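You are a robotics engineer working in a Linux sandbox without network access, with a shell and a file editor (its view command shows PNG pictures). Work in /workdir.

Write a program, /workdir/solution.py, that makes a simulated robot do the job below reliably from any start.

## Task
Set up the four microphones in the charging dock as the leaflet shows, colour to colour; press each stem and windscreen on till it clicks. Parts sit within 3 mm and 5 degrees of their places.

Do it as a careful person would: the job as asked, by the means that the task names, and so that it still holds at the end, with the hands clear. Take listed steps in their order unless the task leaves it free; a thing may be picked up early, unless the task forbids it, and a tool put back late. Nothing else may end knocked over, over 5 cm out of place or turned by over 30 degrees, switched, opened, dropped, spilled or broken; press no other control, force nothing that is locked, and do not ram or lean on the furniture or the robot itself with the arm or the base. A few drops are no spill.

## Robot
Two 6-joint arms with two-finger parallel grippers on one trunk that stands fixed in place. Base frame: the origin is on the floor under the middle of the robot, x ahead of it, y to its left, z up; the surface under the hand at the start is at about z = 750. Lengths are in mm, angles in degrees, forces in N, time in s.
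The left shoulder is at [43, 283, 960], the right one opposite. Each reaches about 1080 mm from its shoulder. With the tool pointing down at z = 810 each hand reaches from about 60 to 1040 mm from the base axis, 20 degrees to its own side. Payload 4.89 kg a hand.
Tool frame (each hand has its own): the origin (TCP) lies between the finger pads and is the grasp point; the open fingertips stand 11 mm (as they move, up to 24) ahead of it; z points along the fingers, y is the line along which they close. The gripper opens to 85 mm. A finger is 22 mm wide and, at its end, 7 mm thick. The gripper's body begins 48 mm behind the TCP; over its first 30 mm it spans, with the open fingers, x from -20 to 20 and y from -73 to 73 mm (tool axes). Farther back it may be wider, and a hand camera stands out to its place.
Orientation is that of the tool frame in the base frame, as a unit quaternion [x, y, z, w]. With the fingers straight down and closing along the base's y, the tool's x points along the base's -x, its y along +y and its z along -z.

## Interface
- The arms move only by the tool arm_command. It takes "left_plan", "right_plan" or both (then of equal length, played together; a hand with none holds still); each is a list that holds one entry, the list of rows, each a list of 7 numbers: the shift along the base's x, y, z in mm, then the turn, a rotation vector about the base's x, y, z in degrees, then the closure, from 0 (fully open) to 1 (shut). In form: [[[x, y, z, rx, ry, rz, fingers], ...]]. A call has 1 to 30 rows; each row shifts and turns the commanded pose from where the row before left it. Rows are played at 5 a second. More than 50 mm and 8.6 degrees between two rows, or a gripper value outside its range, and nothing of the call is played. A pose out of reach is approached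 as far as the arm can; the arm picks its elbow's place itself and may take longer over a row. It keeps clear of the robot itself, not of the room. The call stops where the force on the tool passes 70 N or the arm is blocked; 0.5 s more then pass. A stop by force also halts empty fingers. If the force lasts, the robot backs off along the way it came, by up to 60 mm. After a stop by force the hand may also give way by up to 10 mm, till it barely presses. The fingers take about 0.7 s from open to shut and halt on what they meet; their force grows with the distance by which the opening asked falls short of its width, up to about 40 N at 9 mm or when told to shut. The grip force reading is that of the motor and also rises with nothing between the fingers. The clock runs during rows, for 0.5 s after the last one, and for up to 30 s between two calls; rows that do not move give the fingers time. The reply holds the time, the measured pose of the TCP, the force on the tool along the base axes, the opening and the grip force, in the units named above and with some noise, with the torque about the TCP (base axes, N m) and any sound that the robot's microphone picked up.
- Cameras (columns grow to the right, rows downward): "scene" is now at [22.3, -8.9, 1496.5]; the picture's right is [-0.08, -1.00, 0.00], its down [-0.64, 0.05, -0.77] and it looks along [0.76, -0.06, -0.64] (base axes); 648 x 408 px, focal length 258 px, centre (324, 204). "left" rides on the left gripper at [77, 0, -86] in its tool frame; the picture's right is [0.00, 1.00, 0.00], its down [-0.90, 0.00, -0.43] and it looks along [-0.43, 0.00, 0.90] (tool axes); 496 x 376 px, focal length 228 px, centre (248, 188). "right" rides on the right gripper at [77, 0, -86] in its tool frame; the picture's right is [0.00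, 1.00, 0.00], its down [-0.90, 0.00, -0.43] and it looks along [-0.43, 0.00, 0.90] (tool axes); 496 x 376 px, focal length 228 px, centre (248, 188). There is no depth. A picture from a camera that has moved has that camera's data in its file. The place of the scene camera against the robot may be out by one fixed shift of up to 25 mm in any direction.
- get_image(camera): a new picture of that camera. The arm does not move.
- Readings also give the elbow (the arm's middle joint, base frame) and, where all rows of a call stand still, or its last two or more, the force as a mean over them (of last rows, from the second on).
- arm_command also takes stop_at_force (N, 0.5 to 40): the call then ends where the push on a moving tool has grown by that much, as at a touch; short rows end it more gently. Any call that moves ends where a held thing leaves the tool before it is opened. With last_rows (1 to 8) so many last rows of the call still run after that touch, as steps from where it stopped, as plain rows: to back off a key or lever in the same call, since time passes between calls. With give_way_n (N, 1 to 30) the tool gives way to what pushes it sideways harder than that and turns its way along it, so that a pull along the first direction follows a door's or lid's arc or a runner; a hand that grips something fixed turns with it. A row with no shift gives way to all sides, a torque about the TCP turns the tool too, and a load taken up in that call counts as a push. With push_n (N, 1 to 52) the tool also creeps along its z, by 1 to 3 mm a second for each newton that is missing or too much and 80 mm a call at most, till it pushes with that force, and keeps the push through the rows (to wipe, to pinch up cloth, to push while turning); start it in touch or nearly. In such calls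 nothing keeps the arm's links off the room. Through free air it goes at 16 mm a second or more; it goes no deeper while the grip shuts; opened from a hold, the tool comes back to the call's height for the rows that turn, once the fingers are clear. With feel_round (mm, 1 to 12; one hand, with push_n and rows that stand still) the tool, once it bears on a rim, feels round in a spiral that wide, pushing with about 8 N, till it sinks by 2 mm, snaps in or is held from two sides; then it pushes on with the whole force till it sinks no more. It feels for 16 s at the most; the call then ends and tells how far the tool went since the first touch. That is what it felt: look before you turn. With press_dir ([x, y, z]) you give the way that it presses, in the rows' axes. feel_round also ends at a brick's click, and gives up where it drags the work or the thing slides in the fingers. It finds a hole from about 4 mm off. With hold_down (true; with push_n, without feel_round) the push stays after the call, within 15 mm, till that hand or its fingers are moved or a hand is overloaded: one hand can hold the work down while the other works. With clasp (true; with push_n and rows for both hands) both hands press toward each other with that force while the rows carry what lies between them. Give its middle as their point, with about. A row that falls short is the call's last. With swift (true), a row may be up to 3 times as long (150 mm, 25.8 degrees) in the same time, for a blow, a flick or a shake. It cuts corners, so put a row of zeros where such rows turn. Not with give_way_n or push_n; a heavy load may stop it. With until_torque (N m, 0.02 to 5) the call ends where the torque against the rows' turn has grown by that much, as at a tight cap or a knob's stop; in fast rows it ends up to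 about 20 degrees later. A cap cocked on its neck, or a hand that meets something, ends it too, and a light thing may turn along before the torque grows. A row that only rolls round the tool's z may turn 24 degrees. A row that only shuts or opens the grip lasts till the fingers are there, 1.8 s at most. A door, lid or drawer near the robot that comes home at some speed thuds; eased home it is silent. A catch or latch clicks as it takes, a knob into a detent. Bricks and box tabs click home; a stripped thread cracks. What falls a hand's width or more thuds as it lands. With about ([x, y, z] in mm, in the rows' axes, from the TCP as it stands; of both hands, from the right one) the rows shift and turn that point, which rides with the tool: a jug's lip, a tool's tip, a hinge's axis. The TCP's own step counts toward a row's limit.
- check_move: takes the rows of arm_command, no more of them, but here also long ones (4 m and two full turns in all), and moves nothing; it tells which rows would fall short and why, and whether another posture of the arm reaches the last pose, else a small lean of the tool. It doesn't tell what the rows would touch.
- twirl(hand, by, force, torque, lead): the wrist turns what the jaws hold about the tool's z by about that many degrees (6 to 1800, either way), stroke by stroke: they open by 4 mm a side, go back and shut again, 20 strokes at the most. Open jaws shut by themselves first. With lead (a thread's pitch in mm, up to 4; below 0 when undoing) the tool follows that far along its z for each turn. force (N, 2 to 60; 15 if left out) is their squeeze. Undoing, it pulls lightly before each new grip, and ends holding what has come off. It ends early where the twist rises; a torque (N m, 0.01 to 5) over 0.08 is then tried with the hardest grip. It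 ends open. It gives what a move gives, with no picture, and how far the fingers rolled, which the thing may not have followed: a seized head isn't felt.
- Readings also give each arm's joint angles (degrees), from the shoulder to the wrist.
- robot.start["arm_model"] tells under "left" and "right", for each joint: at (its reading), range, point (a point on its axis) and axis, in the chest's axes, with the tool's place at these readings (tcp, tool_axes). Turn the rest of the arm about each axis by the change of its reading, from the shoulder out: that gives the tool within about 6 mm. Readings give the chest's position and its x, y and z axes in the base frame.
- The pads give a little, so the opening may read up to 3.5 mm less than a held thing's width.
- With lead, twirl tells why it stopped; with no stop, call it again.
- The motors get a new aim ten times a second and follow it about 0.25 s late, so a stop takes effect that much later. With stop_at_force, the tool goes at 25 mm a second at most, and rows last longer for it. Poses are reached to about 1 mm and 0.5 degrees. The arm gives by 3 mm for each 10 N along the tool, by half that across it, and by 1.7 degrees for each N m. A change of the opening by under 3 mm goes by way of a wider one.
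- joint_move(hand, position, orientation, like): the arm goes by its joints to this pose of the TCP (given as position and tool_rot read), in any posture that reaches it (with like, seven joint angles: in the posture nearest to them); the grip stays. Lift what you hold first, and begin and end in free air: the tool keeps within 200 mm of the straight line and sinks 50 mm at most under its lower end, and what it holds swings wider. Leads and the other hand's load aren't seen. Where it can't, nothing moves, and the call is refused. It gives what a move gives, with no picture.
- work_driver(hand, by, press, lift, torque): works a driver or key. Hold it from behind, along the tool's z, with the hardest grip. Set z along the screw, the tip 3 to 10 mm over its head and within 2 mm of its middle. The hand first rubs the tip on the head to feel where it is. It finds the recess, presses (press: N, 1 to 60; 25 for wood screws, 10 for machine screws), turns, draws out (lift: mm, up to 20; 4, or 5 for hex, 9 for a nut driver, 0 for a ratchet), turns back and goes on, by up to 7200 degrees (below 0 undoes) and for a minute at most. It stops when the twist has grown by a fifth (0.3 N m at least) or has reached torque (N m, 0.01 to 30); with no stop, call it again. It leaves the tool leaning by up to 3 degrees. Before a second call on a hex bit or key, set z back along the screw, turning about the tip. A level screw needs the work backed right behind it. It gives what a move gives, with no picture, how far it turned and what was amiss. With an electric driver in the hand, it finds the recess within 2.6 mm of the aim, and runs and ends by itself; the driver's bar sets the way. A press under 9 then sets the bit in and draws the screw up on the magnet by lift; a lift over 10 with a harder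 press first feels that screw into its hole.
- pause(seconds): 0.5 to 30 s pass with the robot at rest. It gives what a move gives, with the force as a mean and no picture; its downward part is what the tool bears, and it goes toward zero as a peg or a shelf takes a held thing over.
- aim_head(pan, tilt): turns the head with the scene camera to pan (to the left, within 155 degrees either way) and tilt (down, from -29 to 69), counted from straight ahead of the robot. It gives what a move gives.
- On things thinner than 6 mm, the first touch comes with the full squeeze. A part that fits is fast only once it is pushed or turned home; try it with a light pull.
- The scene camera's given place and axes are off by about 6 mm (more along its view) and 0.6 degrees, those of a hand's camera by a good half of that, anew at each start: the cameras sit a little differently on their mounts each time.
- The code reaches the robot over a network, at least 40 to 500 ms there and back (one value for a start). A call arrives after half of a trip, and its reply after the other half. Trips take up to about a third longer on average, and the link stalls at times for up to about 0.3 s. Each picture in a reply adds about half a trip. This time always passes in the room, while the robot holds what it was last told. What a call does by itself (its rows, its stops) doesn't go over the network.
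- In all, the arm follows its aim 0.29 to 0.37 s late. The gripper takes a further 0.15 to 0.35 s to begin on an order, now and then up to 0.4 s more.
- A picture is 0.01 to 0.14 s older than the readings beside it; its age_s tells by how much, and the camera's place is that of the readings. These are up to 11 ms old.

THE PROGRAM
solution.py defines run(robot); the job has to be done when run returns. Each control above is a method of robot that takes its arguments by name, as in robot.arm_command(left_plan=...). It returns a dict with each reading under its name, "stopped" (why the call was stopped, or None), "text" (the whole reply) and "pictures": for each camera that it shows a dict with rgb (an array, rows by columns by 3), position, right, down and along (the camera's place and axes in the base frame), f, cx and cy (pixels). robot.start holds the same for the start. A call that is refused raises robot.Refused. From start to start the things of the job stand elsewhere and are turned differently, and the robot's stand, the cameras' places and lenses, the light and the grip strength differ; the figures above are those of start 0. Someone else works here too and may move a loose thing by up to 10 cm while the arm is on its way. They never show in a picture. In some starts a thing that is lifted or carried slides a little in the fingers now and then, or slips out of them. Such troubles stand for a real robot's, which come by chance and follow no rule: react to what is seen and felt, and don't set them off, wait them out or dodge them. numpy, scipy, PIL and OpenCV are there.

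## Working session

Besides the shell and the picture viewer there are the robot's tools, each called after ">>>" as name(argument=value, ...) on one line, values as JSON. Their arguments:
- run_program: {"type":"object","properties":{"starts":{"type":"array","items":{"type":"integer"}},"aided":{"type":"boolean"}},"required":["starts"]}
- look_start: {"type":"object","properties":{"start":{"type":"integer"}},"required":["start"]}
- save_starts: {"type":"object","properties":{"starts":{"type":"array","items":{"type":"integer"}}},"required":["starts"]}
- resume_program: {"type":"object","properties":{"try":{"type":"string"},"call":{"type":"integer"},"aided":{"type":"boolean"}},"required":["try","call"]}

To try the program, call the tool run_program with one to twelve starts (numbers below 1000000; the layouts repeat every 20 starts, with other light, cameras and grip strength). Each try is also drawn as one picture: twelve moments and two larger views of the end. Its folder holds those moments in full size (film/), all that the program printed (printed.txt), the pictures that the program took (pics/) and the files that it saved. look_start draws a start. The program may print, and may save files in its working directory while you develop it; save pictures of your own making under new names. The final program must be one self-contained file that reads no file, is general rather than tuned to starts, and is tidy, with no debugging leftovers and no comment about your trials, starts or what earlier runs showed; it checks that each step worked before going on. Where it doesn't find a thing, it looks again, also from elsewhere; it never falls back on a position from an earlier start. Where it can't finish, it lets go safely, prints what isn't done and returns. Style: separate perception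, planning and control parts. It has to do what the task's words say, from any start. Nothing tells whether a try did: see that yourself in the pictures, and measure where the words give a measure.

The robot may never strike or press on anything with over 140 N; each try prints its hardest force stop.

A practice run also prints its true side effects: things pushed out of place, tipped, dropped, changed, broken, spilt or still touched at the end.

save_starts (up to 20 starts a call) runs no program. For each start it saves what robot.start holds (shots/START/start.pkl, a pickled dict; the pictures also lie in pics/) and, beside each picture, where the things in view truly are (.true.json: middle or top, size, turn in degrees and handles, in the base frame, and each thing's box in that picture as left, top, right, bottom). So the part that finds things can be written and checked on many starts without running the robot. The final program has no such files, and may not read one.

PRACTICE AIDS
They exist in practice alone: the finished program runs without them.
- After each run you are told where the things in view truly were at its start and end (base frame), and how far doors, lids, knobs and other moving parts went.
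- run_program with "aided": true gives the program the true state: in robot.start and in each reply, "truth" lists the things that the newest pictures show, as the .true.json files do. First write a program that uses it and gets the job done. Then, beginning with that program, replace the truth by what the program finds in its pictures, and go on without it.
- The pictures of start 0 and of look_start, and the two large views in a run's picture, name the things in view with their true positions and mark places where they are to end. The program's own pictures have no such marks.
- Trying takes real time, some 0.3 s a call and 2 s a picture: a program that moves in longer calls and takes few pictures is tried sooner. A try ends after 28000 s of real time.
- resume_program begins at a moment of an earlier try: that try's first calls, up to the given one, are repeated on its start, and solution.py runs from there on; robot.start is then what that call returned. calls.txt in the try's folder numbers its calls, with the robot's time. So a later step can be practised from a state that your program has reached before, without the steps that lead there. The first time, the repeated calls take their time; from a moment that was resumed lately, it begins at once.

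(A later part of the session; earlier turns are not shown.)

```bash
cd /workdir; cat src/1_perception.py
```

```text
# ============================================================ perception
#
# A thing is a set of convex pieces.  Its pose is found by moving it until the
# pieces' outlines lie on edges of the right kind in one or more pictures.

HUES = {"red": (0.82, -0.39, -0.42), "blue": (-0.62, -0.14, 0.76),
        "green": (-0.50, 0.81, -0.31), "yellow": (0.58, 0.21, -0.79)}


class Piece:
    """A convex solid, or a print on a face.

    cue: what sets it off from its surroundings: a colour, "dark", "light",
    "any", or None where it only hides things.  facing: the normal of a print.
    heights: the range of z in which its outline is to be trusted.
    """

    def __init__(self, corners, cue, facing=None, heights=(-np.inf, np.inf)):
        self.corners, self.cue, self.heights = corners, cue, heights
        self.facing = None if facing is None else np.array(facing, float)
        self.planes = None
        if facing is None:
            self.planes = np.unique(ConvexHull(corners).equations.round(4), axis=0)
        self.middle = (corners.min(0) + corners.max(0)) / 2
        self.radius = np.linalg.norm(corners - self.middle, axis=1).max()


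def dock_pieces(colours):
    """Origin: on the top, amid the bays; x points from the labels to the bays."""
    pieces = []
    for index, colour in enumerate(colours):
        y = bay_offset(index)
        pieces.append(Piece(box((LABEL_X - 7.5, LABEL_X + 7.5), (y - 25, y + 25), [0.6]), colour, UP))
        pieces.append(Piece(box((-45.2, 45.2), (y - 26.1, y + 26.1), [-0.3]), "dark", UP))
    return pieces


def bay_offset(index):
    return (1.5 - index) * BAY_PITCH


def base_pieces(colour):
    """Origin: under the middle; x points from the button to the battery slot."""
    top = BASE_HEIGHT
    button = np.vstack([disc(x, y, top + 0.6, 4.1, 16) for x in (-34.85, -21.15) for y in (-13.85, 13.85)])
    return [Piece(box((-43.6, 43.6), (-24.65, 24.65), (top - 3, top)), colour),
            Piece(box((-43.6, 43.6), (-24.65, 24.65), (0, top - 3)), None),
            Piece(button, "dark", UP),
            Piece(disc(-28, 0, top + 0.6, 3.7), "light", UP),
            Piece(disc(SOCKET_X, 0, top - 0.4, 5.8), "dark", UP),
            Piece(box((SLOT_X - 7.7, SLOT_X + 7.7), (-18.7, 18.7), [top - 0.4]), "dark", UP)]


def battery_pieces(_colour):
    """Origin: under the middle; the label looks toward -x."""
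    return [Piece(box((-7, 7), (-18, 18), (0, 40)), "any"),
            Piece(box((-6.6, 6.6), (-17.6, 17.6), [40.05]), "any", UP),
            Piece(box([-7.05], (-17, 17), (30, 39.6)), "dark", (-1, 0, 0))]


def stem_pieces(colour):
    """Origin: the tip of the plug."""
    return [Piece(lathe((7.7, PLUG_LENGTH), (7.7, 42.9), (5.4, 47.7)), colour),
            Piece(lathe((5.6, 139.7), (7.4, 143.5), (7.4, COLLAR_TOP + 0.4)), colour),
            Piece(lathe((3.7, 47), (3.7, 140)), "any", heights=(52, 135)),
            Piece(lathe((5.6, COLLAR_TOP), (5.6, 173.1), (3.8, STEM_LENGTH)), "any",
                  heights=(COLLAR_TOP + 3, np.inf))]


def windscreen_pieces(colour):
    """Origin: the middle of the opening underneath."""
    return [Piece(lathe((10, 0), (13, 3), (13.8, 7), (13.95, 26), (13.2, 32), (10.6, 37), (6, 40.4)),
                  colour)]


PIECES = {"base": base_pieces, "battery": battery_pieces,
          "stem": stem_pieces, "windscreen": windscreen_pieces}


def gripper_pieces(opening):
    """What the hand hides from its own camera, in the tool frame."""
    half, tip = opening / 2, fingertip(opening)
    pieces = [Piece(box((-22, 22), (-45, 45), (-80, -46)), None)]
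    for side in (-1, 1):
        finger = np.vstack([box((-12, 12), side * np.array([half - 1, half + 8.5]), [tip + 1.5]),
                            box((-12, 12), side * np.array([half - 1, half + 16]), [tip - 22, tip - 40])])
        linkage = np.vstack([box((-16, 16), side * np.array([half, half + 26]), [tip - 38]),
                             box((-21, 21), side * np.array([4, 76]), [-52, -80])])
        pieces += [Piece(finger, None), Piece(linkage, None)]
    return pieces


@dataclass(eq=False)
class Thing:
    kind: str
    colour: str
    pose: np.ndarray
    pieces: list = None
    done: bool = False

    def __post_init__(self):
        if self.pieces is None:
            self.pieces = PIECES[self.kind](self.colour)

    def __str__(self):
        return f"{self.colour} {self.kind}" if self.colour else self.kind

    def at(self, pose):
        return Thing(self.kind, self.colour, pose, self.pieces)


def stated_pose(picture):
    axes = np.column_stack([picture["right"], picture["down"], picture["along"]])
    pose = pose_of(picture["position"])
    pose[:3, :3] = Rotation.from_matrix(axes).as_matrix()
    return pose


class Camera:
    """A hand camera's mount in the tool frame: as stated, and as calibrated."""

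    def __init__(self, picture, tool):
        self.stated = inverse(tool) @ stated_pose(picture)
        self.mount = self.stated.copy()


class View:
    """One picture of a hand camera, freed of its colour cast."""

    def __init__(self, picture, camera, opening):
        self.camera = camera
        self.tool = stated_pose(picture) @ inverse(camera.stated)
        self.gripper = Thing("gripper", None, self.tool, gripper_pieces(opening))
        self.focal = picture["f"]
        self.centre = np.array([picture["cx"], picture["cy"]]) - 0.5
        rgb = np.asarray(picture["rgb"], np.float32)
        self.size = np.array(rgb.shape[1::-1])
        grey = rgb.mean(2)
        plain = (grey > 40) & (grey < 230) & (np.ptp(rgb, axis=2) < 0.35 * grey)
        if plain.sum() > 500:
            rgb = rgb / np.median(rgb[plain] / grey[plain, None], axis=0)
        self.rgb = rgb
        self.cues = {colour: rgb @ np.float32(hue) for colour, hue in HUES.items()}
        self.cues["light"] = self.cues["any"] = rgb.mean(2)
        self.cues["dark"] = -self.cues["light"]

    @property
    def pose(self):
        return self.tool @ self.camera.mount

    def local(self, points):
        pose = self.pose
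        return (points - pose[:3, 3]) @ pose[:3, :3]

    def project(self, points):
        local = self.local(points)
        return self.centre + self.focal * local[..., :2] / np.maximum(local[..., 2:], 1.0)

    def inside(self, pixels, border=4):
        return ((pixels >= border) & (pixels <= self.size - 1 - border)).all(-1)

    def on_level(self, pixels, z):
        """Where the rays through these pixels meet the level z."""
        pose = self.pose
        flat = (np.asarray(pixels, float) - self.centre) / self.focal
        rays = flat @ pose[:3, :2].T + pose[:3, 2]
        return pose[:3, 3] + rays * (z - pose[2, 3]) / np.minimum(rays[..., 2:], -1e-3)

    def mask(self, colour):
        smooth = cv2.GaussianBlur(self.rgb, (0, 0), 0.7)
        grey = smooth.mean(2)
        chroma = np.linalg.norm(smooth - grey[..., None], axis=2)
        along = smooth @ np.float32(HUES[colour])
        return (along > 0.88 * chroma) & (chroma > 0.2 * grey + 3)

    def patches(self, colour, least=12):
        """The pixels of each connected patch of this colour."""
        count, labels, stats, _ = cv2.connectedComponentsWithStats(self.mask(colour).astype(np.uint8),
                                                                   connectivity=4)
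        return [np.argwhere(labels == index)[:, ::-1].astype(float)
                for index in range(1, count) if stats[index, cv2.CC_STAT_AREA] >= least]


def outline(view, piece, pose, spacing=1.5):
    """Points on a piece's outline, in its own frame, and their normals in the picture."""
    nothing = np.zeros((0, 3)), np.zeros((0, 2))
    corners = apply(pose, piece.corners)
    if view.local(corners)[:, 2].min() < 15:
        return nothing
    if piece.facing is not None:
        if unit(view.pose[:3, 3] - corners.mean(0)) @ pose[:3, :3] @ piece.facing < 0.2:
            return nothing
    pixels = view.project(corners)
    ring = cv2.convexHull(pixels.astype(np.float32), returnPoints=False)[:, 0]
    sides = pixels[np.roll(ring, -1)] - pixels[ring]
    lengths = np.linalg.norm(sides, axis=1)
    ends = np.cumsum(lengths)
    marks = np.arange(spacing / 2, ends[-1], max(spacing, ends[-1] / 400))
    side = np.searchsorted(ends, marks)
    rest = ((ends[side] - marks) / lengths[side])[:, None]
    points = piece.corners[ring][side] * rest + piece.corners[np.roll(ring, -1)][side] * (1 - rest)
    normals = (sides[side] / lengths[side, None])[:, ::-1] * (1, -1)
    trusted = (points[:, 2] >= piece.heights[0]) & (points[:, 2] <= piece.heights[1])
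    return points[trusted], normals[trusted]


def hidden(eye, points, things, skip=None):
    """Which of the points lie behind a solid piece of one of the things."""
    result = np.zeros(len(points), bool)
    rays = points - eye
    lengths = np.linalg.norm(rays, axis=1)
    rays = rays / lengths[:, None]
    for thing in things:
        origin = (eye - thing.pose[:3, 3]) @ thing.pose[:3, :3]
        local = rays @ thing.pose[:3, :3]
        for piece in thing.pieces:
            if piece.planes is None or piece is skip:
                continue
            gap = piece.middle - origin
            near = np.flatnonzero(gap @ gap - (local @ gap) ** 2 < piece.radius ** 2)
            if len(near) == 0:
                continue
            slope = local[near] @ piece.planes[:, :3].T
            slope[np.abs(slope) < 1e-9] = 1e-9
            crossing = -(piece.planes[:, :3] @ origin + piece.planes[:, 3]) / slope
            enter = np.where(slope < 0, crossing, 0).max(1).clip(0)
            leave = np.where(slope > 0, crossing, np.inf).min(1)
            result[near] |= np.minimum(leave, lengths[near] - 1.5) > enter + 0.5
    return result


def nearest_edges(view, pixels, normals, cue, reach):
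    """How far along each normal the best edge lies, and whether there is one."""
    steps = np.arange(-reach - 2, reach + 2.01, 0.5)
    spots = pixels[:, None] + steps[None, :, None] * normals[:, None]
    profile = map_coordinates(view.cues[cue], [spots[..., 1], spots[..., 0]], order=1, mode="nearest")
    drop = -2 * gaussian_filter1d(profile, 1.2, axis=1, order=1)
    if cue == "any":
        drop = np.abs(drop)
    peak = np.zeros_like(drop, bool)
    peak[:, 3:-3] = (drop[:, 3:-3] >= drop[:, 2:-4]) & (drop[:, 3:-3] >= drop[:, 4:-2])
    merit = np.sqrt(np.clip(drop, 0, None)) * peak * np.exp(-0.5 * (steps / reach) ** 2)
    best = merit.argmax(1).clip(1, len(steps) - 2)
    rows = np.arange(len(best))
    before, here, after = (drop[rows, best + k] for k in (-1, 0, 1))
    fine = 0.5 * (before - after) / np.minimum(before - 2 * here + after, -1e-6)
    return steps[best] + 0.5 * fine.clip(-1, 1), peak[rows, best] & (here > 2.5)


@dataclass
class Match:
    """The visible outline of a thing in one view, and the edges found near it."""
    view: View
    points: np.ndarray      # in the thing's frame
    normals: np.ndarray
    edges: np.ndarray       # pixels
    found: np.ndarray
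    coloured: np.ndarray

    def misses(self, pose):
        return ((self.view.project(apply(pose, self.points)) - self.edges) * self.normals).sum(1)


def match(view, thing, others, reach):
    eye = view.pose[:3, 3]
    rows = [(np.zeros((0, 3)), np.zeros((0, 2)), np.zeros((0, 2)), np.zeros(0, bool), np.zeros(0, bool))]
    for piece in thing.pieces:
        if piece.cue is None:
            continue
        points, normals = outline(view, piece, thing.pose)
        placed = apply(thing.pose, points)
        pixels = view.project(placed)
        seen = view.inside(pixels) & ~hidden(eye, placed, [thing], skip=piece)
        if seen.any():
            offsets, found = nearest_edges(view, pixels[seen], normals[seen], piece.cue, reach)
            rows.append((points[seen], normals[seen], pixels[seen] + offsets[:, None] * normals[seen],
                         found, np.full(seen.sum(), piece.cue in HUES)))
    columns = [np.concatenate(column) for column in zip(*rows)]
    clear = ~hidden(eye, apply(thing.pose, columns[0]), [view.gripper, *others])
    return Match(view, *(column[clear] for column in columns))


@dataclass
class Fit:
    pose: np.ndarray
    support: float          # the share of the visible outline that lies on an edge
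    count: int              # how many points of the outline are visible

    def good(self, support=0.6):
        return self.support >= support and self.count >= 25


UPRIGHT = (30, 30, 0.3, 0.1, 0.1, 20)      # how far x, y, z and the turns about them may be off
WIDE, NARROW = (9, 6, 4, 2.5, 2, 2), (4, 2.5, 2, 2)
MOUNT_DOUBT = (4, 4, 6, 0.5, 0.5, 0.5)
EDGE_NOISE = 1.0


def stiffness(doubt):
    return 1 / np.concatenate([doubt[:3], np.radians(doubt[3:])]) ** 2


def fit(thing, views, others=(), doubt=UPRIGHT, reaches=NARROW, frame=None, calibrate=False):
    """Move a thing onto the edges in the views.

    doubt: how far its pose may be off along and about the axes of frame (by
    default the base axes at the thing).  With calibrate, the mount of the
    views' camera is corrected along with it.
    """
    frame = pose_of(thing.pose[:3, 3]) if frame is None else frame
    others = [other for other in others if other.pieces is not thing.pieces]
    camera, pose = views[0].camera, thing.pose
    prior = stiffness(doubt)
    if calibrate:
        prior = np.concatenate([prior, stiffness(MOUNT_DOUBT)])
    moved = np.zeros(len(prior))
    for reach in reaches:
        matches = [match(view, thing.at(pose), others, reach) for view in views]
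        for _ in range(3):
            hessian, gradient = np.diag(prior), prior * moved
            for pairs in matches:
                misses = pairs.misses(pose)
                weights = pairs.found / (1 + (misses / (0.25 * reach)) ** 2) / EDGE_NOISE ** 2
                slopes = miss_slopes(pairs, pose, frame)[:, :len(prior)]
                hessian = hessian + slopes.T @ (weights[:, None] * slopes)
                gradient = gradient + slopes.T @ (weights * misses)
            step = -np.linalg.solve(hessian, gradient)
            moved += step
            step_pose = twist_of(step[:3], step[3:6])
            pose = frame @ step_pose @ inverse(frame) @ pose
            frame = shifted(frame, frame[:3, :3] @ step[:3])
            if calibrate:
                camera.mount = camera.mount @ twist_of(step[6:9], step[9:])
    hits = np.concatenate([pairs.found & (np.abs(pairs.misses(pose)) < 0.9) for pairs in matches])
    coloured = np.concatenate([pairs.coloured for pairs in matches])
    support = hits.mean() if len(hits) else 0.0
    if any(piece.cue in HUES for piece in thing.pieces):
        support = min(support + 0.15, hits[coloured].mean()) if coloured.sum() >= 12 else 0.0
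    return Fit(pose, support, len(hits))


def miss_slopes(pairs, pose, frame):
    """How each miss changes as the thing moves in frame, and as the camera moves on its mount."""
    view = pairs.view
    points = apply(pose, pairs.points)
    local = view.local(points)
    depth = local[:, 2:]
    pull = view.focal / depth * np.column_stack(
        [pairs.normals, -(pairs.normals * local[:, :2] / depth).sum(1)])
    in_frame = pull @ view.pose[:3, :3].T @ frame[:3, :3]
    lever = apply(inverse(frame), points)
    return np.hstack([in_frame, np.cross(lever, in_frame), -pull, -np.cross(local, pull)])


def footprint(view, patch, z):
    """Middle, long side, short side and long side's yaw of a patch that lies on the level z."""
    middle, (a, b), angle = cv2.minAreaRect(view.on_level(patch, z)[:, :2].astype(np.float32))
    return np.array(middle), max(a, b), min(a, b), angle if a > b else angle + 90


def find_dock(view):
    """The dock, known by four labels of different colours in an even row."""
    z = TABLE_Z + DOCK_HEIGHT
    labels = {}
    for colour in COLOURS:
        shapes = [footprint(view, patch, z) for patch in view.patches(colour)]
        labels[colour] = [middle for middle, long, short, _ in shapes if 38 < long < 60 and 7 < short < 23]
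    best = None
    for middles in itertools.product(*labels.values()):
        middles = np.array(middles)
        order = np.argsort(-middles[:, 1])
        across = unit(middles[order[0]] - middles[order[-1]])
        expected = middles.mean(0) + np.outer(bay_offset(np.arange(4)), across)
        if np.abs(middles[order] - expected).max() > 10:
            continue
        pose = pose_of([*middles.mean(0), z], np.degrees(np.arctan2(-across[0], across[1])))
        colours = [COLOURS[index] for index in order]
        dock = Thing("dock", None, pose @ pose_of((-LABEL_X, 0, 0)), dock_pieces(colours))
        result = fit(dock, [view], doubt=(30, 30, 15, 0.1, 0.1, 10), reaches=WIDE)
        if result.good(0.5) and (best is None or result.support > best[0]):
            best = result.support, dock.at(result.pose), colours
    return best and best[1:]
```

```bash
cd /workdir; cat src/2_planning.py
```

```text
# ============================================================== planning
#
# The arm and what it holds are covered with balls, the room with rounded
# boxes.  A pose will do if the arm reaches it and the balls stay clear.

UPPER_ARM, FOREARM, WRIST_LINK, WRIST_TO_TCP = 425.0, 392.0, 100.0, 242.0
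WRIST_OFFSET, UPPER_ARM_OFFSET, FOREARM_OFFSET = 134.0, 138.0, 7.0
REACH_RESERVE = 10.0
ROLL_LIMIT = 168.0


class Arm:
    """The kinematics of one arm, elbow up."""

    def __init__(self, hand, start):
        self.side = 1.0 if hand == "left" else -1.0
        self.foot = np.add(start["arm_model"][hand]["point"][0], start["chest position"])

    def solve(self, tools):
        """For each tool pose: the reach left over, and balls (middles, radii) on the links."""
        forward = tools[:, :3, 2]
        wrist = tools[:, :3, 3] - WRIST_TO_TCP * forward
        flat = wrist[:, :2] - self.foot[:2]
        span = np.maximum(np.linalg.norm(flat, axis=1), WRIST_OFFSET + 1)
        heading = np.arctan2(flat[:, 1], flat[:, 0]) + self.side * np.arcsin(WRIST_OFFSET / span)
        ahead = np.column_stack([np.cos(heading), np.sin(heading), np.zeros(len(tools))])
        leftward = np.cross(UP, ahead)
        inward = -self.side * leftward
        link = np.cross(forward, leftward)
        bent = np.linalg.norm(link, axis=1) > 0.4
        link = unit(link)
        knuckle = wrist - WRIST_LINK * link
        out, up = ((knuckle - self.foot) * ahead).sum(1), knuckle[:, 2] - self.foot[2]
        chord = np.hypot(out, up)
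        cosine = (chord ** 2 + UPPER_ARM ** 2 - FOREARM ** 2) / (2 * chord * UPPER_ARM)
        rise = np.arctan2(up, out) + np.arccos(cosine.clip(-1, 1))
        elbow = self.foot + UPPER_ARM * (np.cos(rise)[:, None] * ahead + np.sin(rise)[:, None] * UP)
        roll = np.degrees(np.arccos((-(tools[:, :3, 0] * link).sum(1)).clip(-1, 1)))
        spare = np.where(bent & (roll < ROLL_LIMIT) & (out > 250), UPPER_ARM + FOREARM - chord, -np.inf)
        forearm_end = knuckle + (FOREARM_OFFSET - WRIST_OFFSET) * inward
        links = [(self.foot + UPPER_ARM_OFFSET * inward, elbow + UPPER_ARM_OFFSET * inward, 50, 12),
                 (elbow + UPPER_ARM_OFFSET * inward, elbow, 62, 4),
                 (elbow + FOREARM_OFFSET * inward, forearm_end, 44, 12),
                 (forearm_end - 20 * inward, knuckle, 46, 5),
                 (knuckle - 20 * link, wrist, 46, 4),
                 (wrist - 20 * forward, wrist + 140 * forward, 42, 6)]
        middles = np.concatenate([np.linspace(a, b, count, axis=1) for a, b, _, count in links], axis=1)
        return spare, middles, np.concatenate([np.full(count, radius) for _, _, radius, count in links])


def gripper_balls(opening):
    """Rows of x, y, z, radius in the tool frame."""
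    half, tip = opening / 2, fingertip(opening)
    balls = [(82, 0, -97, 23), (52, 0, -100, 14), (0, 0, -70, 24)]
    for side in (-1, 1):
        balls += [(x, side * (half + 3.5), tip - back, 3.5) for x in (-7.5, 0, 7.5) for back in (3.5, 10)]
        balls += [(x, side * (half + 5.5), tip - 19, 6) for x in (-5, 5)]
        balls += [(x, side * (half + 7.5), tip - 30, 8) for x in (-4, 4)]
        balls += [(0, side * (half + 13), tip - 46, 15), (0, side * (28 + 0.7 * half), -52, 18),
                  (0, side * 26, -70, 24), (0, side * (46 + 0.25 * half), -72, 19)]
    return np.array(balls, float)


def balls_along(points, radius):
    return np.column_stack([points, np.full(len(points), radius)])


PART_BALLS = {
    "base": balls_along(box(np.linspace(-36, 36, 5), (-17, 0, 17), (8, 26)), 9),
    "battery": balls_along(box([0], (-12, 0, 12), (6, 20, 34)), 7.5),
    "stem": balls_along(box([0], [0], np.linspace(7, 170, 14)), 8),
    "windscreen": balls_along(box([0], [0], (13, 27)), 14.5)}

# Middle, half sizes and rounding of a box round each part.
PART_BOXES = {"base": ((0, 0, 17), (44, 25, 17), 0), "battery": ((0, 0, 20), (7, 18, 20), 0),
              "stem": ((0, 0, 88.5), (0, 0, 81), 8), "windscreen": ((0, 0, 20), (1, 1, 7), 13)}


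def obstacle(pose, middle, half, rounding=0.0):
    return pose @ pose_of(middle), np.array(half, float), rounding


class Checker:
    """Tells how clear of the obstacles one arm is, with a given opening and load."""

    def __init__(self, arm, obstacles, opening, load=None):
        self.arm = arm
        self.frames = np.array([inverse(pose) for pose, _, _ in obstacles])
        self.halves = np.array([half for _, half, _ in obstacles])
        self.roundings = np.array([rounding for _, _, rounding in obstacles])
        self.balls = gripper_balls(opening)
        if load is not None:
            kind, in_hand = load
            carried = PART_BALLS[kind]
            self.balls = np.vstack([self.balls, np.column_stack([apply(in_hand, carried[:, :3]), carried[:, 3]])])

    def clearance(self, tools):
        """The least gap over these tool poses; -inf if one of them is out of reach."""
        tools = np.asarray(tools)
        spare, links, radii = self.arm.solve(tools)
        if spare.min() < REACH_RESERVE:
            return -np.inf
        hand = np.einsum("nij,bj->nbi", tools[:, :3, :3], self.balls[:, :3]) + tools[:, None, :3, 3]
        middles = np.concatenate([links, hand], axis=1).reshape(-1, 3)
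        radii = np.tile(np.concatenate([radii, self.balls[:, 3]]), len(tools))
        local = middles @ self.frames[:, :3, :3].transpose(0, 2, 1) + self.frames[:, None, :3, 3]
        over = np.abs(local) - self.halves[:, None]
        gaps = np.linalg.norm(over.clip(0), axis=2) + over.max(2).clip(None, 0)
        return (gaps - self.roundings[:, None] - radii).min()


def angles_of(tool):
    return Rotation.from_matrix((tool @ FINGERS_DOWN)[:3, :3]).as_euler("ZYX", degrees=True)


def between(a, b, shares):
    """Tool poses on the way from a to b; the yaw never goes round the back."""
    shares = np.asarray(shares)[:, None]
    tools = np.tile(np.eye(4), (len(shares), 1, 1))
    angles = angles_of(a) * (1 - shares) + angles_of(b) * shares
    tools[:, :3, :3] = Rotation.from_euler("ZYX", angles, degrees=True).as_matrix()
    tools[:, :3, 3] = a[:3, 3] * (1 - shares) + b[:3, 3] * shares
    return tools @ FINGERS_DOWN


def turn_needed(a, b):
    return np.linalg.norm(angles_of(a) - angles_of(b))


def samples(waypoints, spacing=12.0):
    legs = []
    for a, b in zip(waypoints, waypoints[1:]):
        count = int(max(distance(a, b), 2.5 * turn_needed(a, b)) / spacing) + 2
        legs.append(between(a, b, np.linspace(0, 1, count)))
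    return np.concatenate(legs)


def route(checker, start, goal, margins=(20.0, 10.0, 4.0)):
    """Waypoints from start to goal that keep the widest of the margins that can be kept, or None."""
    ends = min(checker.clearance([start]), checker.clearance([goal]))
    if not np.isfinite(checker.clearance([goal])):
        return None
    halfway = between(start, goal, [0.5])[0]
    top = max(start[2, 3], goal[2, 3])
    options = [[start, goal]]
    for level in top + np.array([0, 30, 70, 120, 180]):
        rise, fall = raised(start, level - start[2, 3]), raised(goal, level - goal[2, 3])
        over = raised(halfway, level - halfway[2, 3])
        options.append([start, rise, fall, goal])
        for shift in itertools.product((-260, -170, -100, -50, 0, 60), (-130, -60, 0, 60, 130), [0]):
            options += [[start, rise, shifted(over, shift), fall, goal], [start, shifted(over, shift), goal]]
        for back in (50, 100, 180):
            step = (-back, 0, 0)
            options += [[start, rise, shifted(rise, step), shifted(fall, step), fall, goal],
                        [start, shifted(rise, step), shifted(fall, step), goal],
                        [start, rise, shifted(fall, step), goal], [start, shifted(rise, step), fall, goal]]
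    options.sort(key=lambda way: sum(map(distance, way, way[1:])) + 15 * len(way))
    gaps = {}
    for margin in margins:
        wanted = min(margin, ends - 2.0) if np.isfinite(ends) else margin
        for index, way in enumerate(options):
            if index not in gaps:
                tools = samples(way)[1:]
                rough = checker.clearance(tools[::4])
                gaps[index] = rough if rough < min(wanted, margins[-1]) else checker.clearance(tools)
            if gaps[index] >= wanted:
                return [pose for pose, last in zip(way[1:], way)
                        if distance(pose, last) + turn_needed(pose, last) > 0.01]
    return None


class Scene:
    """What is known of the table: the dock, the parts, and what stands round them."""

    def __init__(self):
        self.dock, self.colours = None, ()
        self.parts, self.fixtures = [], []

    @property
    def table(self):
        return TABLE_Z if self.dock is None else self.dock.pose[2, 3] - DOCK_HEIGHT

    def part(self, kind, colour):
        return next((part for part in self.parts if (part.kind, part.colour) == (kind, colour)), None)

    def seat(self, kind, colour):
        """The pose in which a part belongs, on what is already there."""
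        if kind == "base":
            return self.dock.pose @ pose_of((0, bay_offset(self.colours.index(colour)), -BAY_DEPTH))
        offset = {"battery": (SLOT_X, 0, BASE_HEIGHT - SLOT_DEPTH),
                  "stem": (SOCKET_X, 0, BASE_HEIGHT - PLUG_LENGTH), "windscreen": (0, 0, COLLAR_TOP)}[kind]
        return self.carrier(kind, colour).pose @ pose_of(offset)

    def carrier(self, kind, colour):
        """The thing that a part goes in or on."""
        return self.dock if kind == "base" else self.part("stem" if kind == "windscreen" else "base", colour)

    def obstacles(self, without=(), surveyed=True):
        ground = pose_of((0, 0, self.table))
        boxes = [obstacle(ground, (1300, 0, -50), (950, 1200, 50)),
                 obstacle(ground, (260, 0, 0), (50, 1000, 185), 15)]         # the backs of chairs
        if not surveyed:
            boxes.append(obstacle(ground, (900, 0, 0), (330, 1000, 205)))
        if self.dock is not None:
            leaflet = self.dock.pose @ pose_of((188, 0, -DOCK_HEIGHT), pitch=30)
            boxes += [obstacle(self.dock.pose, (-5.5, 0, -11), (62, 148, 11)),
                      obstacle(leaflet, (0, 0, 150), (0, 215, 152), 10)]
        boxes += [obstacle(part.pose, *PART_BOXES[part.kind]) for part in self.parts if part not in without]
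        return boxes + self.fixtures


@dataclass(frozen=True)
class Handling:
    """How one kind of part is held and put in."""
    hold: float         # the height on the part at which the pads bear
    beyond: float       # how far the fingertips reach past that
    width: float
    opening: float      # of the fingers on their way to it and back
    lift: float         # how far it is raised before it is carried
    depth: float        # how far it goes into its seat
    round: bool = False


HANDLING = {"base": Handling(25, 9, 50, 62, 50, BAY_DEPTH),
            "battery": Handling(34, 5, 36, 44, 55, SLOT_DEPTH),
            "stem": Handling(165, 10, 11.2, 30, 50, PLUG_LENGTH, round=True),
            "windscreen": Handling(19, 11, 28, 40, 55, STEM_LENGTH - COLLAR_TOP, round=True)}
HOVER = 14.0            # over the rim of the seat, while the last picture is taken


def grip_on(kind, yaw, lean):
    """The tool's pose in the frame of the part that it grips."""
    how = HANDLING[kind]
    return tool_pose((0, 0, how.hold), yaw, lean) @ pose_of((0, 0, how.beyond - fingertip(how.width)))


@dataclass
class Grasp:
    hand: str
    lean: float
    pick_yaw: float     # of the tool on the part, as the part stands
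    place_yaw: float    # of the tool in the frame of the seat
    merit: float


def column(tool, height):
    return [raised(tool, z) for z in np.linspace(0, height, 5)]


def choose_grasp(scene, arms, part, seat):
    """The hand, lean and yaws that reach both the part and its seat best."""
    how = HANDLING[part.kind]
    obstacles = scene.obstacles(without=[part])
    best = None
    for hand, lean in itertools.product(HANDS, range(0, 41, 5)):
        if best is not None and 6.0 - 0.15 * lean < best.merit:
            continue
        checker = Checker(arms[hand], obstacles, how.opening)

        def merit(pose, yaw, height):
            tools = np.array(column(pose @ grip_on(part.kind, yaw, lean), height))
            gap = checker.clearance(tools)
            if gap < 0.5:
                return -np.inf
            spare = checker.arm.solve(tools)[0].min()
            return 0.25 * min(gap, 6) + 0.05 * min(spare, 30) - 0.003 * abs(angles_of(tools[0])[0])

        yaws = range(-180, 180, 15) if how.round else (0, 180)
        picks = {yaw: merit(part.pose, yaw, how.lift) for yaw in yaws}
        places = {yaw: merit(seat, yaw, how.depth + HOVER) for yaw in yaws}
        pairs = itertools.product(yaws, yaws) if how.round else zip(yaws, yaws)
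        pick, place = max(pairs, key=lambda pair: picks[pair[0]] + places[pair[1]])
        total = picks[pick] + places[place] - 0.15 * lean
        if np.isfinite(total) and (best is None or total > best.merit):
            best = Grasp(hand, lean, pick, place, total)
    return best


def viewpoint(checker, camera, target, yaw, lean, ranges):
    """A tool pose that shows the target just above the fingers, or None."""
    sight = unit(np.array([0.0, -0.15, 1.0]))
    for extra, reach in itertools.product((0, 10, 20, 30), ranges):
        tool = tool_pose((0, 0, 0), yaw, lean + extra)
        tool = shifted(tool, target - apply(tool @ camera.mount, reach * sight))
        if checker.clearance([tool]) > 12:
            return tool
    return None
```

```bash
cd /workdir; cat src/3_control.py src/4_job.py; cat dev/debug.py; cat build.sh; cat dev/t_plan.py
```

```text
# =============================================================== control

ROW_SHIFT, ROW_TURN, ROWS_PER_CALL = 40.0, 7.5, 30
FULL_OPENING = 85.0


class Trouble(Exception):
    """A step did not work."""


class Hand:
    """One arm with its gripper and camera."""

    def __init__(self, robot, name):
        self.robot, self.name = robot, name
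        self.arm = Arm(name, robot.start)
        self.closure = 0.0
        self.sounds = []
        self.read(robot.start)
        self.camera = Camera(robot.start["pictures"][name], self.pose)

    def read(self, reply):
        self.pose = pose_of(reply[f"{self.name}_position"])
        self.pose[:3, :3] = Rotation.from_quat(reply[f"{self.name}_tool_rot"]).as_matrix()
        self.opening = reply[f"{self.name}_grip_width"]
        self.force = np.array(reply[f"{self.name}_force"])
        self.stopped = reply["stopped"]

    def play(self, rows, **options):
        """Play rows of shift and turn; False if they were cut short."""
        rows = [[*map(float, row), float(self.closure)] for row in rows]
        for first in range(0, len(rows), ROWS_PER_CALL):
            plan = {f"{self.name}_plan": [rows[first:first + ROWS_PER_CALL]]}
            self.read(self.robot.arm_command(**plan, **options))
            if self.stopped:
                return False
        return True

    def follow(self, waypoints, pace=1.0, rest=1, **options):
        """Go through the waypoints, easing off at each."""
        tools = [self.pose]
        for goal in waypoints:
            start = tools[-1]
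            count = max(distance(start, goal) / ROW_SHIFT, turn_needed(start, goal) / ROW_TURN) / pace
            steps = np.ones(max(1, int(np.ceil(count - 0.5))))
            if count > 0.5:
                steps = np.concatenate([[0.4], steps, [0.4]])
            tools += list(between(start, goal, np.cumsum(steps) / steps.sum()))
        rows = [[*(b - a)[:3, 3], *Rotation.from_matrix(b[:3, :3] @ a[:3, :3].T).as_rotvec(degrees=True)]
                for a, b in zip(tools, tools[1:])]
        return self.play(rows + [np.zeros(6)] * rest, **options)

    def shift(self, shift, step=ROW_SHIFT, rest=0, **options):
        count = max(1, int(np.ceil(np.linalg.norm(shift) / step)))
        return self.play([[*np.divide(shift, count), 0, 0, 0]] * count + [np.zeros(6)] * rest, **options)

    def trim(self, point, goal, tolerance=0.35, tries=5):
        """Bring a point of the tool frame over the goal; the joints stick a little, so it takes tries."""
        for _ in range(tries):
            error = goal - apply(self.pose, point)
            if np.linalg.norm(error[:2]) < tolerance and abs(error[2]) < 1.2:
                break
            if not self.shift(0.8 * error, rest=1):
                break

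    def aim_fingers(self, opening):
        """Set the opening that the next rows ask for."""
        self.closure = float(np.clip(1 - opening / FULL_OPENING, 0, 1))

    def move_fingers(self, opening):
        self.aim_fingers(opening)
        self.play([np.zeros(6)] * 3)

    def look(self):
        picture = self.robot.get_image(camera=self.name)["pictures"][self.name]
        view = View(picture, self.camera, self.opening)
        self.pose = view.tool
        return view


# =================================================================== job

class Job:
    def __init__(self, robot):
        self.hands = {name: Hand(robot, name) for name in HANDS}
        self.arms = {name: hand.arm for name, hand in self.hands.items()}
        self.scene = Scene()
        self.surveyed = False

    def checker(self, hand, load=None, without=()):
        obstacles = self.scene.obstacles(without, self.surveyed)
        return Checker(hand.arm, obstacles, max(hand.opening, FULL_OPENING * (1 - hand.closure)), load)

    def go(self, hand, goal, load=None, without=(), pace=1.0):
        way = route(self.checker(hand, load, without), hand.pose, goal)
        if way is None:
            raise Trouble(f"no clear way for the {hand.name} hand")
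        if not hand.follow(way, pace, rest=2) or distance(hand.pose, goal) > 8:
            raise Trouble(f"the {hand.name} hand was held up: {hand.stopped}")

    def park(self, hand):
        goal = tool_pose((480, hand.arm.side * 480, self.scene.table + 340))
        if distance(hand.pose, goal) > 20:
            self.go(hand, goal)

    def use(self, name):
        self.park(self.hands[HANDS[1 - HANDS.index(name)]])
        return self.hands[name]

    def look_at(self, hand, target, yaw, lean, ranges):
        tool = viewpoint(self.checker(hand), hand.camera, np.array(target), yaw, lean, ranges)
        if tool is None:
            return []
        self.go(hand, tool)
        return [hand.look()]

    def calibrate(self, hand, views):
        dock = self.scene.dock
        s = hand.arm.side
        for yaw, lean in ((0, 0), (-80 * s, 20), (60 * s, -10), (0, 35), (-30*s, -15)):
            views += self.look_at(hand, apply(dock.pose, (-30, 40 * s, 0)), yaw, lean, (310, 340, 380, 430))
        result = fit(dock, views, doubt=(30, 30, 15, 0.05, 0.05, 10), reaches=(12,) + WIDE, calibrate=True)
        dock.pose = result.pose
        return views

    def standing(self, kind, colour, views):
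        scene = self.scene
        foot = scene.table + TRAY_HEIGHT + (2 if kind == "stem" else 0)
        level = {"base": BASE_HEIGHT, "stem": 31, "windscreen": 20}[kind]
        best = None
        for view in views:
            for patch in view.patches(colour):
                middle, long, short, yaw = footprint(view, patch, foot + level)
                if kind == "base" and not (70 < long < 105 and 35 < short < 65): continue
                if kind == "stem" and not (8 < short < 24 and long < 70): continue
                if kind == "windscreen" and not (18 < short < 40 and long < 70): continue
                if np.linalg.norm(middle - scene.dock.pose[:2, 3]) > 450: continue
                for turn in ((yaw, yaw + 180) if kind == "base" else (0,)):
                    thing = Thing(kind, colour, pose_of([*middle, foot], turn))
                    result = fit(thing, views, doubt=(30, 30, 0.5, 0.1, 0.1, 20 if kind == "base" else 0.01), reaches=WIDE)
                    if result.good(0.5) and (best is None or result.support > best[0]):
                        best = result.support, thing.at(result.pose)
        if best is None:
            raise Trouble(f"no {colour} {kind}")
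        print(best[1], round(best[0], 2), best[1].pose[:3, 3].round(1))
        return best[1]

    def survey(self):
        scene = self.scene
        right = self.use("right")
        self.go(right, tool_pose((650, -80, 1100)))
        view = right.look()
        scene.dock, scene.colours = find_dock(view)
        views = self.calibrate(right, [view])
        views = self.look_at(right, apply(scene.dock.pose, (0, -235, 30)), 0, 0, (300, 340))
        scene.parts += [self.standing("base", colour, views) for colour in COLOURS]
        left = self.use("left")
        self.calibrate(left, [])
        views = self.look_at(left, apply(scene.dock.pose, (0, 240, 20)), -90, 0, (310, 340, 380))
        views += self.look_at(left, apply(scene.dock.pose, (0, 260, 20)), 0, 0, (310, 340, 380))
        scene.parts += [self.standing(kind, colour, views) for kind in ("stem", "windscreen") for colour in COLOURS]
        stems = np.array(sorted((p.pose[:2, 3] for p in scene.parts if p.kind == "stem"), key=lambda p: p[0]))
        along = stems[-1] - stems[0]
        tray = pose_of([*stems.mean(0), scene.table + TRAY_HEIGHT], np.degrees(np.arctan2(along[1], along[0])))
        scene.fixtures += [obstacle(tray, (0, 47, -10), (145, 62, 10)), obstacle(tray, (0, 0, 8), (145, 14, 9)), obstacle(tray, (0, 87, 4), (145, 22, 4))]
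        for index, colour in enumerate(scene.colours[::-1]):
            thing = Thing("battery", colour, tray @ pose_of(((index - 1.5) * TRAY_PITCH, 87, 0)))
            result = fit(thing, views, scene.parts, doubt=(2, 2, 0.3, 0.1, 0.1, 1))
            print(thing, thing.pose[:3, 3].round(1), result.pose[:3, 3].round(1), result.support)
            scene.parts.append(thing)
        self.surveyed = True

    def mount(self, kind, colour):
        scene, how = self.scene, HANDLING[kind]
        part = scene.part(kind, colour)
        grasp = choose_grasp(scene, self.arms, part, scene.seat(kind, colour))
        print('=====', part, grasp)
        hand = self.use(grasp.hand)
        grip = grip_on(kind, grasp.pick_yaw, grasp.lean)
        hand.aim_fingers(how.opening)
        self.go(hand, raised(part.pose @ grip, 42))
        view = hand.look()
        result = fit(part, [view], scene.parts, doubt=(3, 3, 0.3, 0.3 if kind == 'stem' else 0.1, 0.3 if kind == 'stem' else 0.1, 0.01 if how.round else 3))
        part.pose = result.pose
        goal = part.pose @ grip
        hand.follow([raised(goal, 22)])
        hand.trim((0, 0, 0), raised(goal, 22)[:3, 3], 0.5)
        hand.shift((0, 0, goal[2, 3] - hand.pose[2, 3]), step=5, rest=1, stop_at_force=8)
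        held = inverse(hand.pose) @ part.pose
        hand.move_fingers(0)
        hand.shift((0, 0, 18), step=6)
        hand.shift((0, 0, how.lift - 18), step=20)
        seat = scene.seat(kind, colour)
        spin = pose_of(yaw=grasp.place_yaw - grasp.pick_yaw)
        self.go(hand, raised(seat @ spin @ inverse(held), how.depth + HOVER), (kind, held), [part], pace=0.7)
        view = hand.look()
        part.pose = view.tool @ held
        frame = view.tool @ pose_of((0, 0, 12))
        result = fit(part, [view], scene.parts, doubt=(1.5, 1, 1.5, 0.5, 1.5, 0.01 if how.round else 0.5), frame=frame)
        part.pose = result.pose
        print('in hand change', (inverse(view.tool) @ part.pose - held)[:3, 3].round(2), angle_between(inverse(view.tool) @ part.pose, held).round(2))
        held = inverse(view.tool) @ part.pose
        carrier = scene.carrier(kind, colour)
        result = fit(carrier, [view], scene.parts, doubt=(2, 2, 0.2, 0.1, 0.1, 0.01 if carrier.kind == 'stem' else 0.1 if kind == 'base' else 2))
        carrier.pose = result.pose
        seat = scene.seat(kind, colour)
        entry = raised(seat @ spin, how.depth + 3)
        hand.follow([entry @ inverse(held)])
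        hand.trim(held[:3, 3], entry[:3, 3])
        print('entry error', (apply(hand.pose, held[:3, 3]) - entry[:3, 3]).round(2))
        hand.shift((0, 0, -how.depth - 6), step=3, rest=2, stop_at_force=6)
        print('seat error', (apply(hand.pose, held[:3, 3]) - seat[:3, 3]).round(2))
        if how.round:
            for _ in range(5):
                hand.shift((0, 0, -1.5), rest=3)
                print('seat error', (apply(hand.pose, held[:3, 3]) - seat[:3, 3]).round(2))
        hand.look()
        hand.move_fingers(how.opening)
        hand.shift((0, 0, 42), step=15, rest=1)
        part.pose = seat
        view = hand.look()
        result = fit(part, [view], scene.parts, doubt=(3, 3, 3, 0.3, 0.3, 0.01 if how.round else 3))
        print('final', (result.pose - seat)[:3, 3].round(2))
        part.pose = raised(result.pose, seat[2, 3] - result.pose[2, 3])


def run(robot):
    job = Job(robot)
    job.survey()
    for kind in PIECES:
        for colour in job.scene.colours[::-1]:
            job.mount(kind, colour)
    for hand in job.hands.values():
        job.park(hand)


# ---- development wrapper ----
import pickle as _pk, time as _tm
_run, _fit, _View = run, fit, View
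_N = {'pic': 0, 'fit': 0, 'truth': None, 'call': 0}
class _Spy:
    def __init__(s, r): s.r = r; s.start = r.start; s.Refused = r.Refused
    def __getattr__(s, name):
        f = getattr(s.r, name)
        def g(**kw):
            o = f(**kw); _N['call'] += 1
            if o.get('truth'): _N['truth'] = o['truth']
            if name == 'get_image':
                _N['pic'] += 1; o['pictures'][kw['camera']]['n'] = _N['call']
                return o
            h = 'left' if 'left_plan' in kw else 'right'
            h = kw.get('hand', h)
            rows = np.array(kw.get(h + '_plan', [[[0] * 7]])[0])
            extra = [l for l in o['text'].split('\n') if not l.startswith(('time', 'left_', 'right_', 'chest', 'head', 'left joints', 'right joints'))]
            print(f"   [{_N['call']}] t{o.get('time')} {h[0]} {len(rows)}r d{rows[:, :3].sum(0).round(1)}", {k: v for k, v in kw.items() if 'plan' not in k} or '',
                  'at', o.get(h + '_position'), 'F', o.get(h + '_force'), 'w', o.get(h + '_grip_width'), o.get(h + '_grasp_force'), ('STOP ' + o['stopped']) if o['stopped'] else '', extra or '',
                  [k for k in o if 'sound' in k or 'heard' in k] or '')
            return o
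        return g
class View(_View):
    def __init__(s, picture, camera, opening):
        super().__init__(picture, camera, opening)
        s.n = picture.get('n', 0); s.raw = picture['rgb']
        _pk.dump(dict(picture=picture, stated=camera.stated, mount=camera.mount, opening=opening, truth=_N['truth']), open(f'v{s.n:03d}.pkl', 'wb'))
def _near(thing, pose):
    if not _N['truth'] or thing.kind == 'dock': return ''
    c = apply(pose, PART_BOXES[thing.kind][0])
    T = [t for t in _N['truth'] if thing.kind in t['name']]
    if not T: return ''
    t = min(T, key=lambda t: np.linalg.norm(c - t['centre']))
    return f"truth {t['centre']} yaw {t['yaw']} tilt {t['tilt']} err {(c - t['centre']).round(1)}"
def fit(thing, views, others=(), **kw):
    r = _fit(thing, views, others, **kw)
    if r.support > 0.45 or len(others):
        print(f"   fit {thing} v{[v.n for v in views]} s{r.support:.2f} n{r.count} at {r.pose[:3, 3].round(1)} yaw {yaw_of(r.pose):.1f} tilt {tilt_of(r.pose):.1f} moved {(r.pose - thing.pose)[:3, 3].round(1)}", _near(thing, r.pose))
    if kw.get('calibrate'):
        d = inverse(views[0].camera.stated) @ views[0].camera.mount
        print('   mount', d[:3, 3].round(2), Rotation.from_matrix(d[:3, :3]).as_rotvec(degrees=True).round(2), 'in tool', views[0].camera.mount[:3, 3].round(2))
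    if len(others) or kw.get('calibrate'):
        _pk.dump(dict(kind=thing.kind, colour=thing.colour, start=thing.pose, pose=r.pose, views=[v.n for v in views], mount=views[0].camera.mount, kw=kw,
                  others=[(o.kind, o.colour, o.pose) for o in others if o.pieces is not thing.pieces]), open(f"f{views[-1].n:03d}_{thing.kind}_{thing.colour}.pkl", 'wb'))
    return r
def run(robot):
    t = _tm.process_time()
    try:
        _run(_Spy(robot))
    finally:
        print('cpu', round(_tm.process_time() - t, 1))
#!/bin/bash
cd /workdir; cat src/[0-9]_*.py > dev/lib.py
if [ "$1" = final ]; then cp dev/lib.py solution.py; else cat dev/lib.py dev/debug.py $1 > solution.py; fi
python3 -m py_compile solution.py
import sys,pickle,json,time,glob; sys.path.insert(0,'dev')
from lib import *
def world(i):
    st=pickle.load(open(f'shots/{i}/start.pkl','rb')); th={}
    for f in glob.glob(f'shots/{i}/pics/*.true.json'):
        for t in json.load(open(f))['things']: th[(t['name'],tuple(t['centre']))]=t
    sc=Scene(); sc.colours=['red','blue','green','yellow']
    d={1:(806,-185),10:(756,-185),12:(806,-35),14:(806,-135),17:(806,115)}.get(i,(806,-85))
    sc.dock=Thing('dock',None,pose_of([*d,772]),dock_pieces(sc.colours))
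    for kind,cols in dict(base='blue yellow red green',battery='yellow green blue red',stem='green red yellow blue',windscreen='yellow green blue red').items():
        L=[th[k] for k in sorted(th) if kind in k[0]]
        for c,t in zip(cols.split(),L): sc.parts.append(Thing(kind,c,pose_of([*t['centre'][:2],t['foot_top_z'][0]],t['yaw']+90)))
        if kind=='stem':
            tray=pose_of([*np.mean([t['centre'][:2] for t in L],0),770],L[0]['yaw']+90)
            sc.fixtures += [obstacle(tray, (0, 47, -10), (145, 62, 10)), obstacle(tray, (0, 0, 8), (145, 14, 9)), obstacle(tray, (0, 87, 4), (145, 22, 4))]
    return st,sc
if __name__=='__main__':
  for i in map(int,sys.argv[1:]):
    st,sc=world(i); arms={h:Arm(h,st) for h in HANDS}; t=time.time(); print(i)
    for kind in PIECES:
        out=[]; how=HANDLING[kind]
        for c in sc.colours[::-1]:
            p=sc.part(kind,c); seat=sc.seat(kind,c); g=choose_grasp(sc,arms,p,seat)
            if g:
                grip=grip_on(kind,g.pick_yaw,g.lean); ch=Checker(arms[g.hand],sc.obstacles([p]),how.width,(kind,inverse(grip)))
                a=raised(p.pose@grip,how.lift); b=raised(seat@grip_on(kind,g.place_yaw,g.lean),how.depth+HOVER)
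                w=route(ch,a,b)
                out.append(f"{c[0]}:{g.hand[0]}{g.lean} {angles_of(a)[0]:.0f}>{angles_of(b)[0]:.0f} m{g.merit:.1f} "+(f"w{len(w)} c{ch.clearance(samples([a]+w)):.0f}" if w else 'NOWAY'))
            else: out.append(c[0]+':NONE')
            p.pose=seat
        print('  ',kind[:4],' | '.join(out))
    print('   t',round(time.time()-t,1))
```

```bash
cd /workdir; ./build.sh
```

```text
(no output)
```

>>> run_program(starts=[0], aided=true)

```text
start 0: the program ran to its end; ended at 629 s after 394 calls; force stops 0; side effects: none; picture: runs/005_start0/film.png
truly, at the start (base frame, mm): microphone base middle [824.0, -328.0, 787.0], turned 3.0 degrees; battery pack middle [675.0, 188.0, 790.0], turned -84.0 degrees; microphone base middle [669.0, -337.0, 787.0], turned 3.0 degrees; battery pack middle [753.0, 196.0, 790.0], turned -84.0 degrees; microphone base middle [902.0, -324.0, 787.0], turned 3.0 degrees; battery pack middle [830.0, 204.0, 790.0], turned -84.0 degrees; microphone base middle [746.0, -333.0, 787.0], turned 3.0 degrees; battery pack middle [908.0, 211.0, 790.0], turned -84.0 degrees; gooseneck stem middle [761.0, 109.0, 860.0], turned -84.0 degrees; foam windscreen middle [912.0, 165.0, 790.0], turned -84.0 degrees; gooseneck stem middle [916.0, 125.0, 860.0], turned -84.0 degrees; foam windscreen middle [835.0, 158.0, 790.0], turned -84.0 degrees; gooseneck stem middle [684.0, 102.0, 860.0], turned -84.0 degrees; foam windscreen middle [757.0, 150.0, 790.0], turned -84.0 degrees; gooseneck stem middle [839.0, 117.0, 860.0], turned -84.0 degrees; foam windscreen middle [680.0, 142.0, 790.0], turned -84.0 degrees
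truly, at the end (base frame, mm): microphone base middle [806.0, 24.0, 779.0], turned -90.0 degrees; battery pack middle [916.0, -195.0, 757.0], turned -104.0 degrees; microphone base middle [807.0, -49.0, 779.0], turned -90.0 degrees; microphone base middle [807.0, -121.0, 779.0], turned -90.0 degrees; battery pack middle [899.0, -47.0, 757.0], turned -79.0 degrees; microphone base middle [807.0, -195.0, 779.0], turned -90.0 degrees; battery pack middle [920.0, 27.0, 757.0], turned -76.0 degrees; gooseneck stem middle [803.0, 24.0, 871.0], turned -84.0 degrees; foam windscreen middle [803.0, 24.0, 953.0], turned -9.0 degrees; gooseneck stem middle [804.0, -49.0, 871.0], turned -69.0 degrees; foam windscreen middle [804.0, -49.0, 953.0], turned -39.0 degrees; gooseneck stem middle [804.0, -121.0, 871.0], turned -85.0 degrees; foam windscreen middle [804.0, -121.0, 953.0], turned -160.0 degrees; gooseneck stem middle [804.0, -195.0, 871.0], turned -114.0 degrees; foam windscreen middle [804.0, -195.0, 953.0], turned -159.0 degrees
 l 2r d[0.5 0.5 0.5]  at [912.6, 164.6, 824.3] F [0.5, -0.4, 0.4] w 40.4 0.0   
   [376] t597.4 l 2r d[-0.3  0.5 -0.3]  at [912.7, 165.7, 824.4] F [0.5, -0.7, -1.1] w 40.4 0.2   
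   [377] t599.3 l 6r d[  0.    0.  -22.5] {'stop_at_force': 8} at [912.2, 165.8, 802.1] F [0.2, -0.3, 0.6] w 40.4 0.0   
   [378] t601.0 l 3r d[0. 0. 0.]  at [912.3, 165.9, 802.1] F [0.3, -0.2, 0.0] w 27.8 39.4   
   [379] t602.4 l 3r d[ 0.  0. 18.]  at [912.3, 165.5, 819.8] F [0.5, -0.3, 0.2] w 27.8 39.7   
   [380] t603.5 l 2r d[ 0.  0. 37.]  at [913.0, 165.8, 856.5] F [0.1, 0.9, 0.4] w 27.8 39.6   
   [381] t608.2 l 20r d[-112.  -141.   147.6]  at [798.7, 25.8, 1003.1] F [0.4, 0.2, 0.3] w 27.8 40.2   
   fit red windscreen v[382] s0.71 n91 at [799.4  25.6 970.5] yaw 75.2 tilt 0.6 moved [ 0.3  0.  -1. ] truth [799.0, 26.0, 992.0] yaw -9.0 tilt 0 err [ 0.2 -0.3 -1.5]
in hand change [-0.35  0.    0.99] 0.65
   fit red stem v[382] s0.49 n110 at [802.3  24.1 781.5] yaw 0.0 tilt 0.1 moved [ 1.1 -0.5  0. ] truth [802.0, 24.0, 871.0] yaw -84.0 tilt 0 err [ 0.5  0.1 -1. ]
   [383] t609.5 l 2r d[ 3.6 -1.6 -9. ]  at [802.1, 24.4, 994.7] F [0.5, -0.6, 0.2] w 27.8 40.1   
entry error [0.15 0.28 0.58]
   [384] t612.8 l 13r d[  0.   0. -32.] {'stop_at_force': 6} at [803.0, 24.4, 965.0] F [-0.7, 0.2, 2.6] w 27.8 39.7  ['heard: snap'] ['heard']
seat error [ 1.05  0.28 -0.12]
   [385] t614.4 l 4r d[ 0.   0.  -1.5]  at [802.7, 24.4, 964.9] F [-2.1, 0.3, 3.8] w 27.8 40.4   
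seat error [ 0.82  0.28 -0.22]
   [386] t615.9 l 4r d[ 0.   0.  -1.5]  at [802.6, 24.3, 964.8] F [-2.2, 0.3, 9.1] w 27.8 39.6   
seat error [ 0.72  0.18 -0.32]
   [387] t617.5 l 4r d[ 0.   0.  -1.5]  at [802.5, 24.3, 964.8] F [-1.0, 0.5, 10.4] w 27.8 40.7   
seat error [ 0.68  0.18 -0.32]
   [388] t619.0 l 4r d[ 0.   0.  -1.5]  at [802.5, 24.3, 964.8] F [-1.7, 0.9, 14.1] w 27.8 39.6   
seat error [ 0.75  0.18 -0.32]
   [389] t620.5 l 4r d[ 0.   0.  -1.5]  at [802.5, 24.3, 964.8] F [-0.7, 0.7, 15.9] w 27.8 40.3   
seat error [ 0.75  0.18 -0.32]
   [391] t622.8 l 3r d[0. 0. 0.]  at [802.7, 24.4, 964.9] F [-0.2, -0.3, 0.7] w 40.5 0.0   
   [392] t624.3 l 4r d[ 0.  0. 42.]  at [802.8, 23.3, 998.1] F [0.2, 0.1, 0.0] w 40.5 0.1   
   fit red windscreen v[393] s0.81 n107 at [803.5  23.9 931.7] yaw 0.0 tilt 0.2 moved [ 0.9 -0.3 -0.7] truth [803.0, 24.0, 953.0] yaw -9.0 tilt 0 err [ 0.6 -0.1 -1.3]
final [ 0.91 -0.25 -0.75]
   [394] t629.2 l 20r d[-322.4  456.9   91.8]  at [480.4, 479.9, 1089.1] F [0.5, -0.3, 0.6] w 40.5 0.1   
cpu 12.3
```

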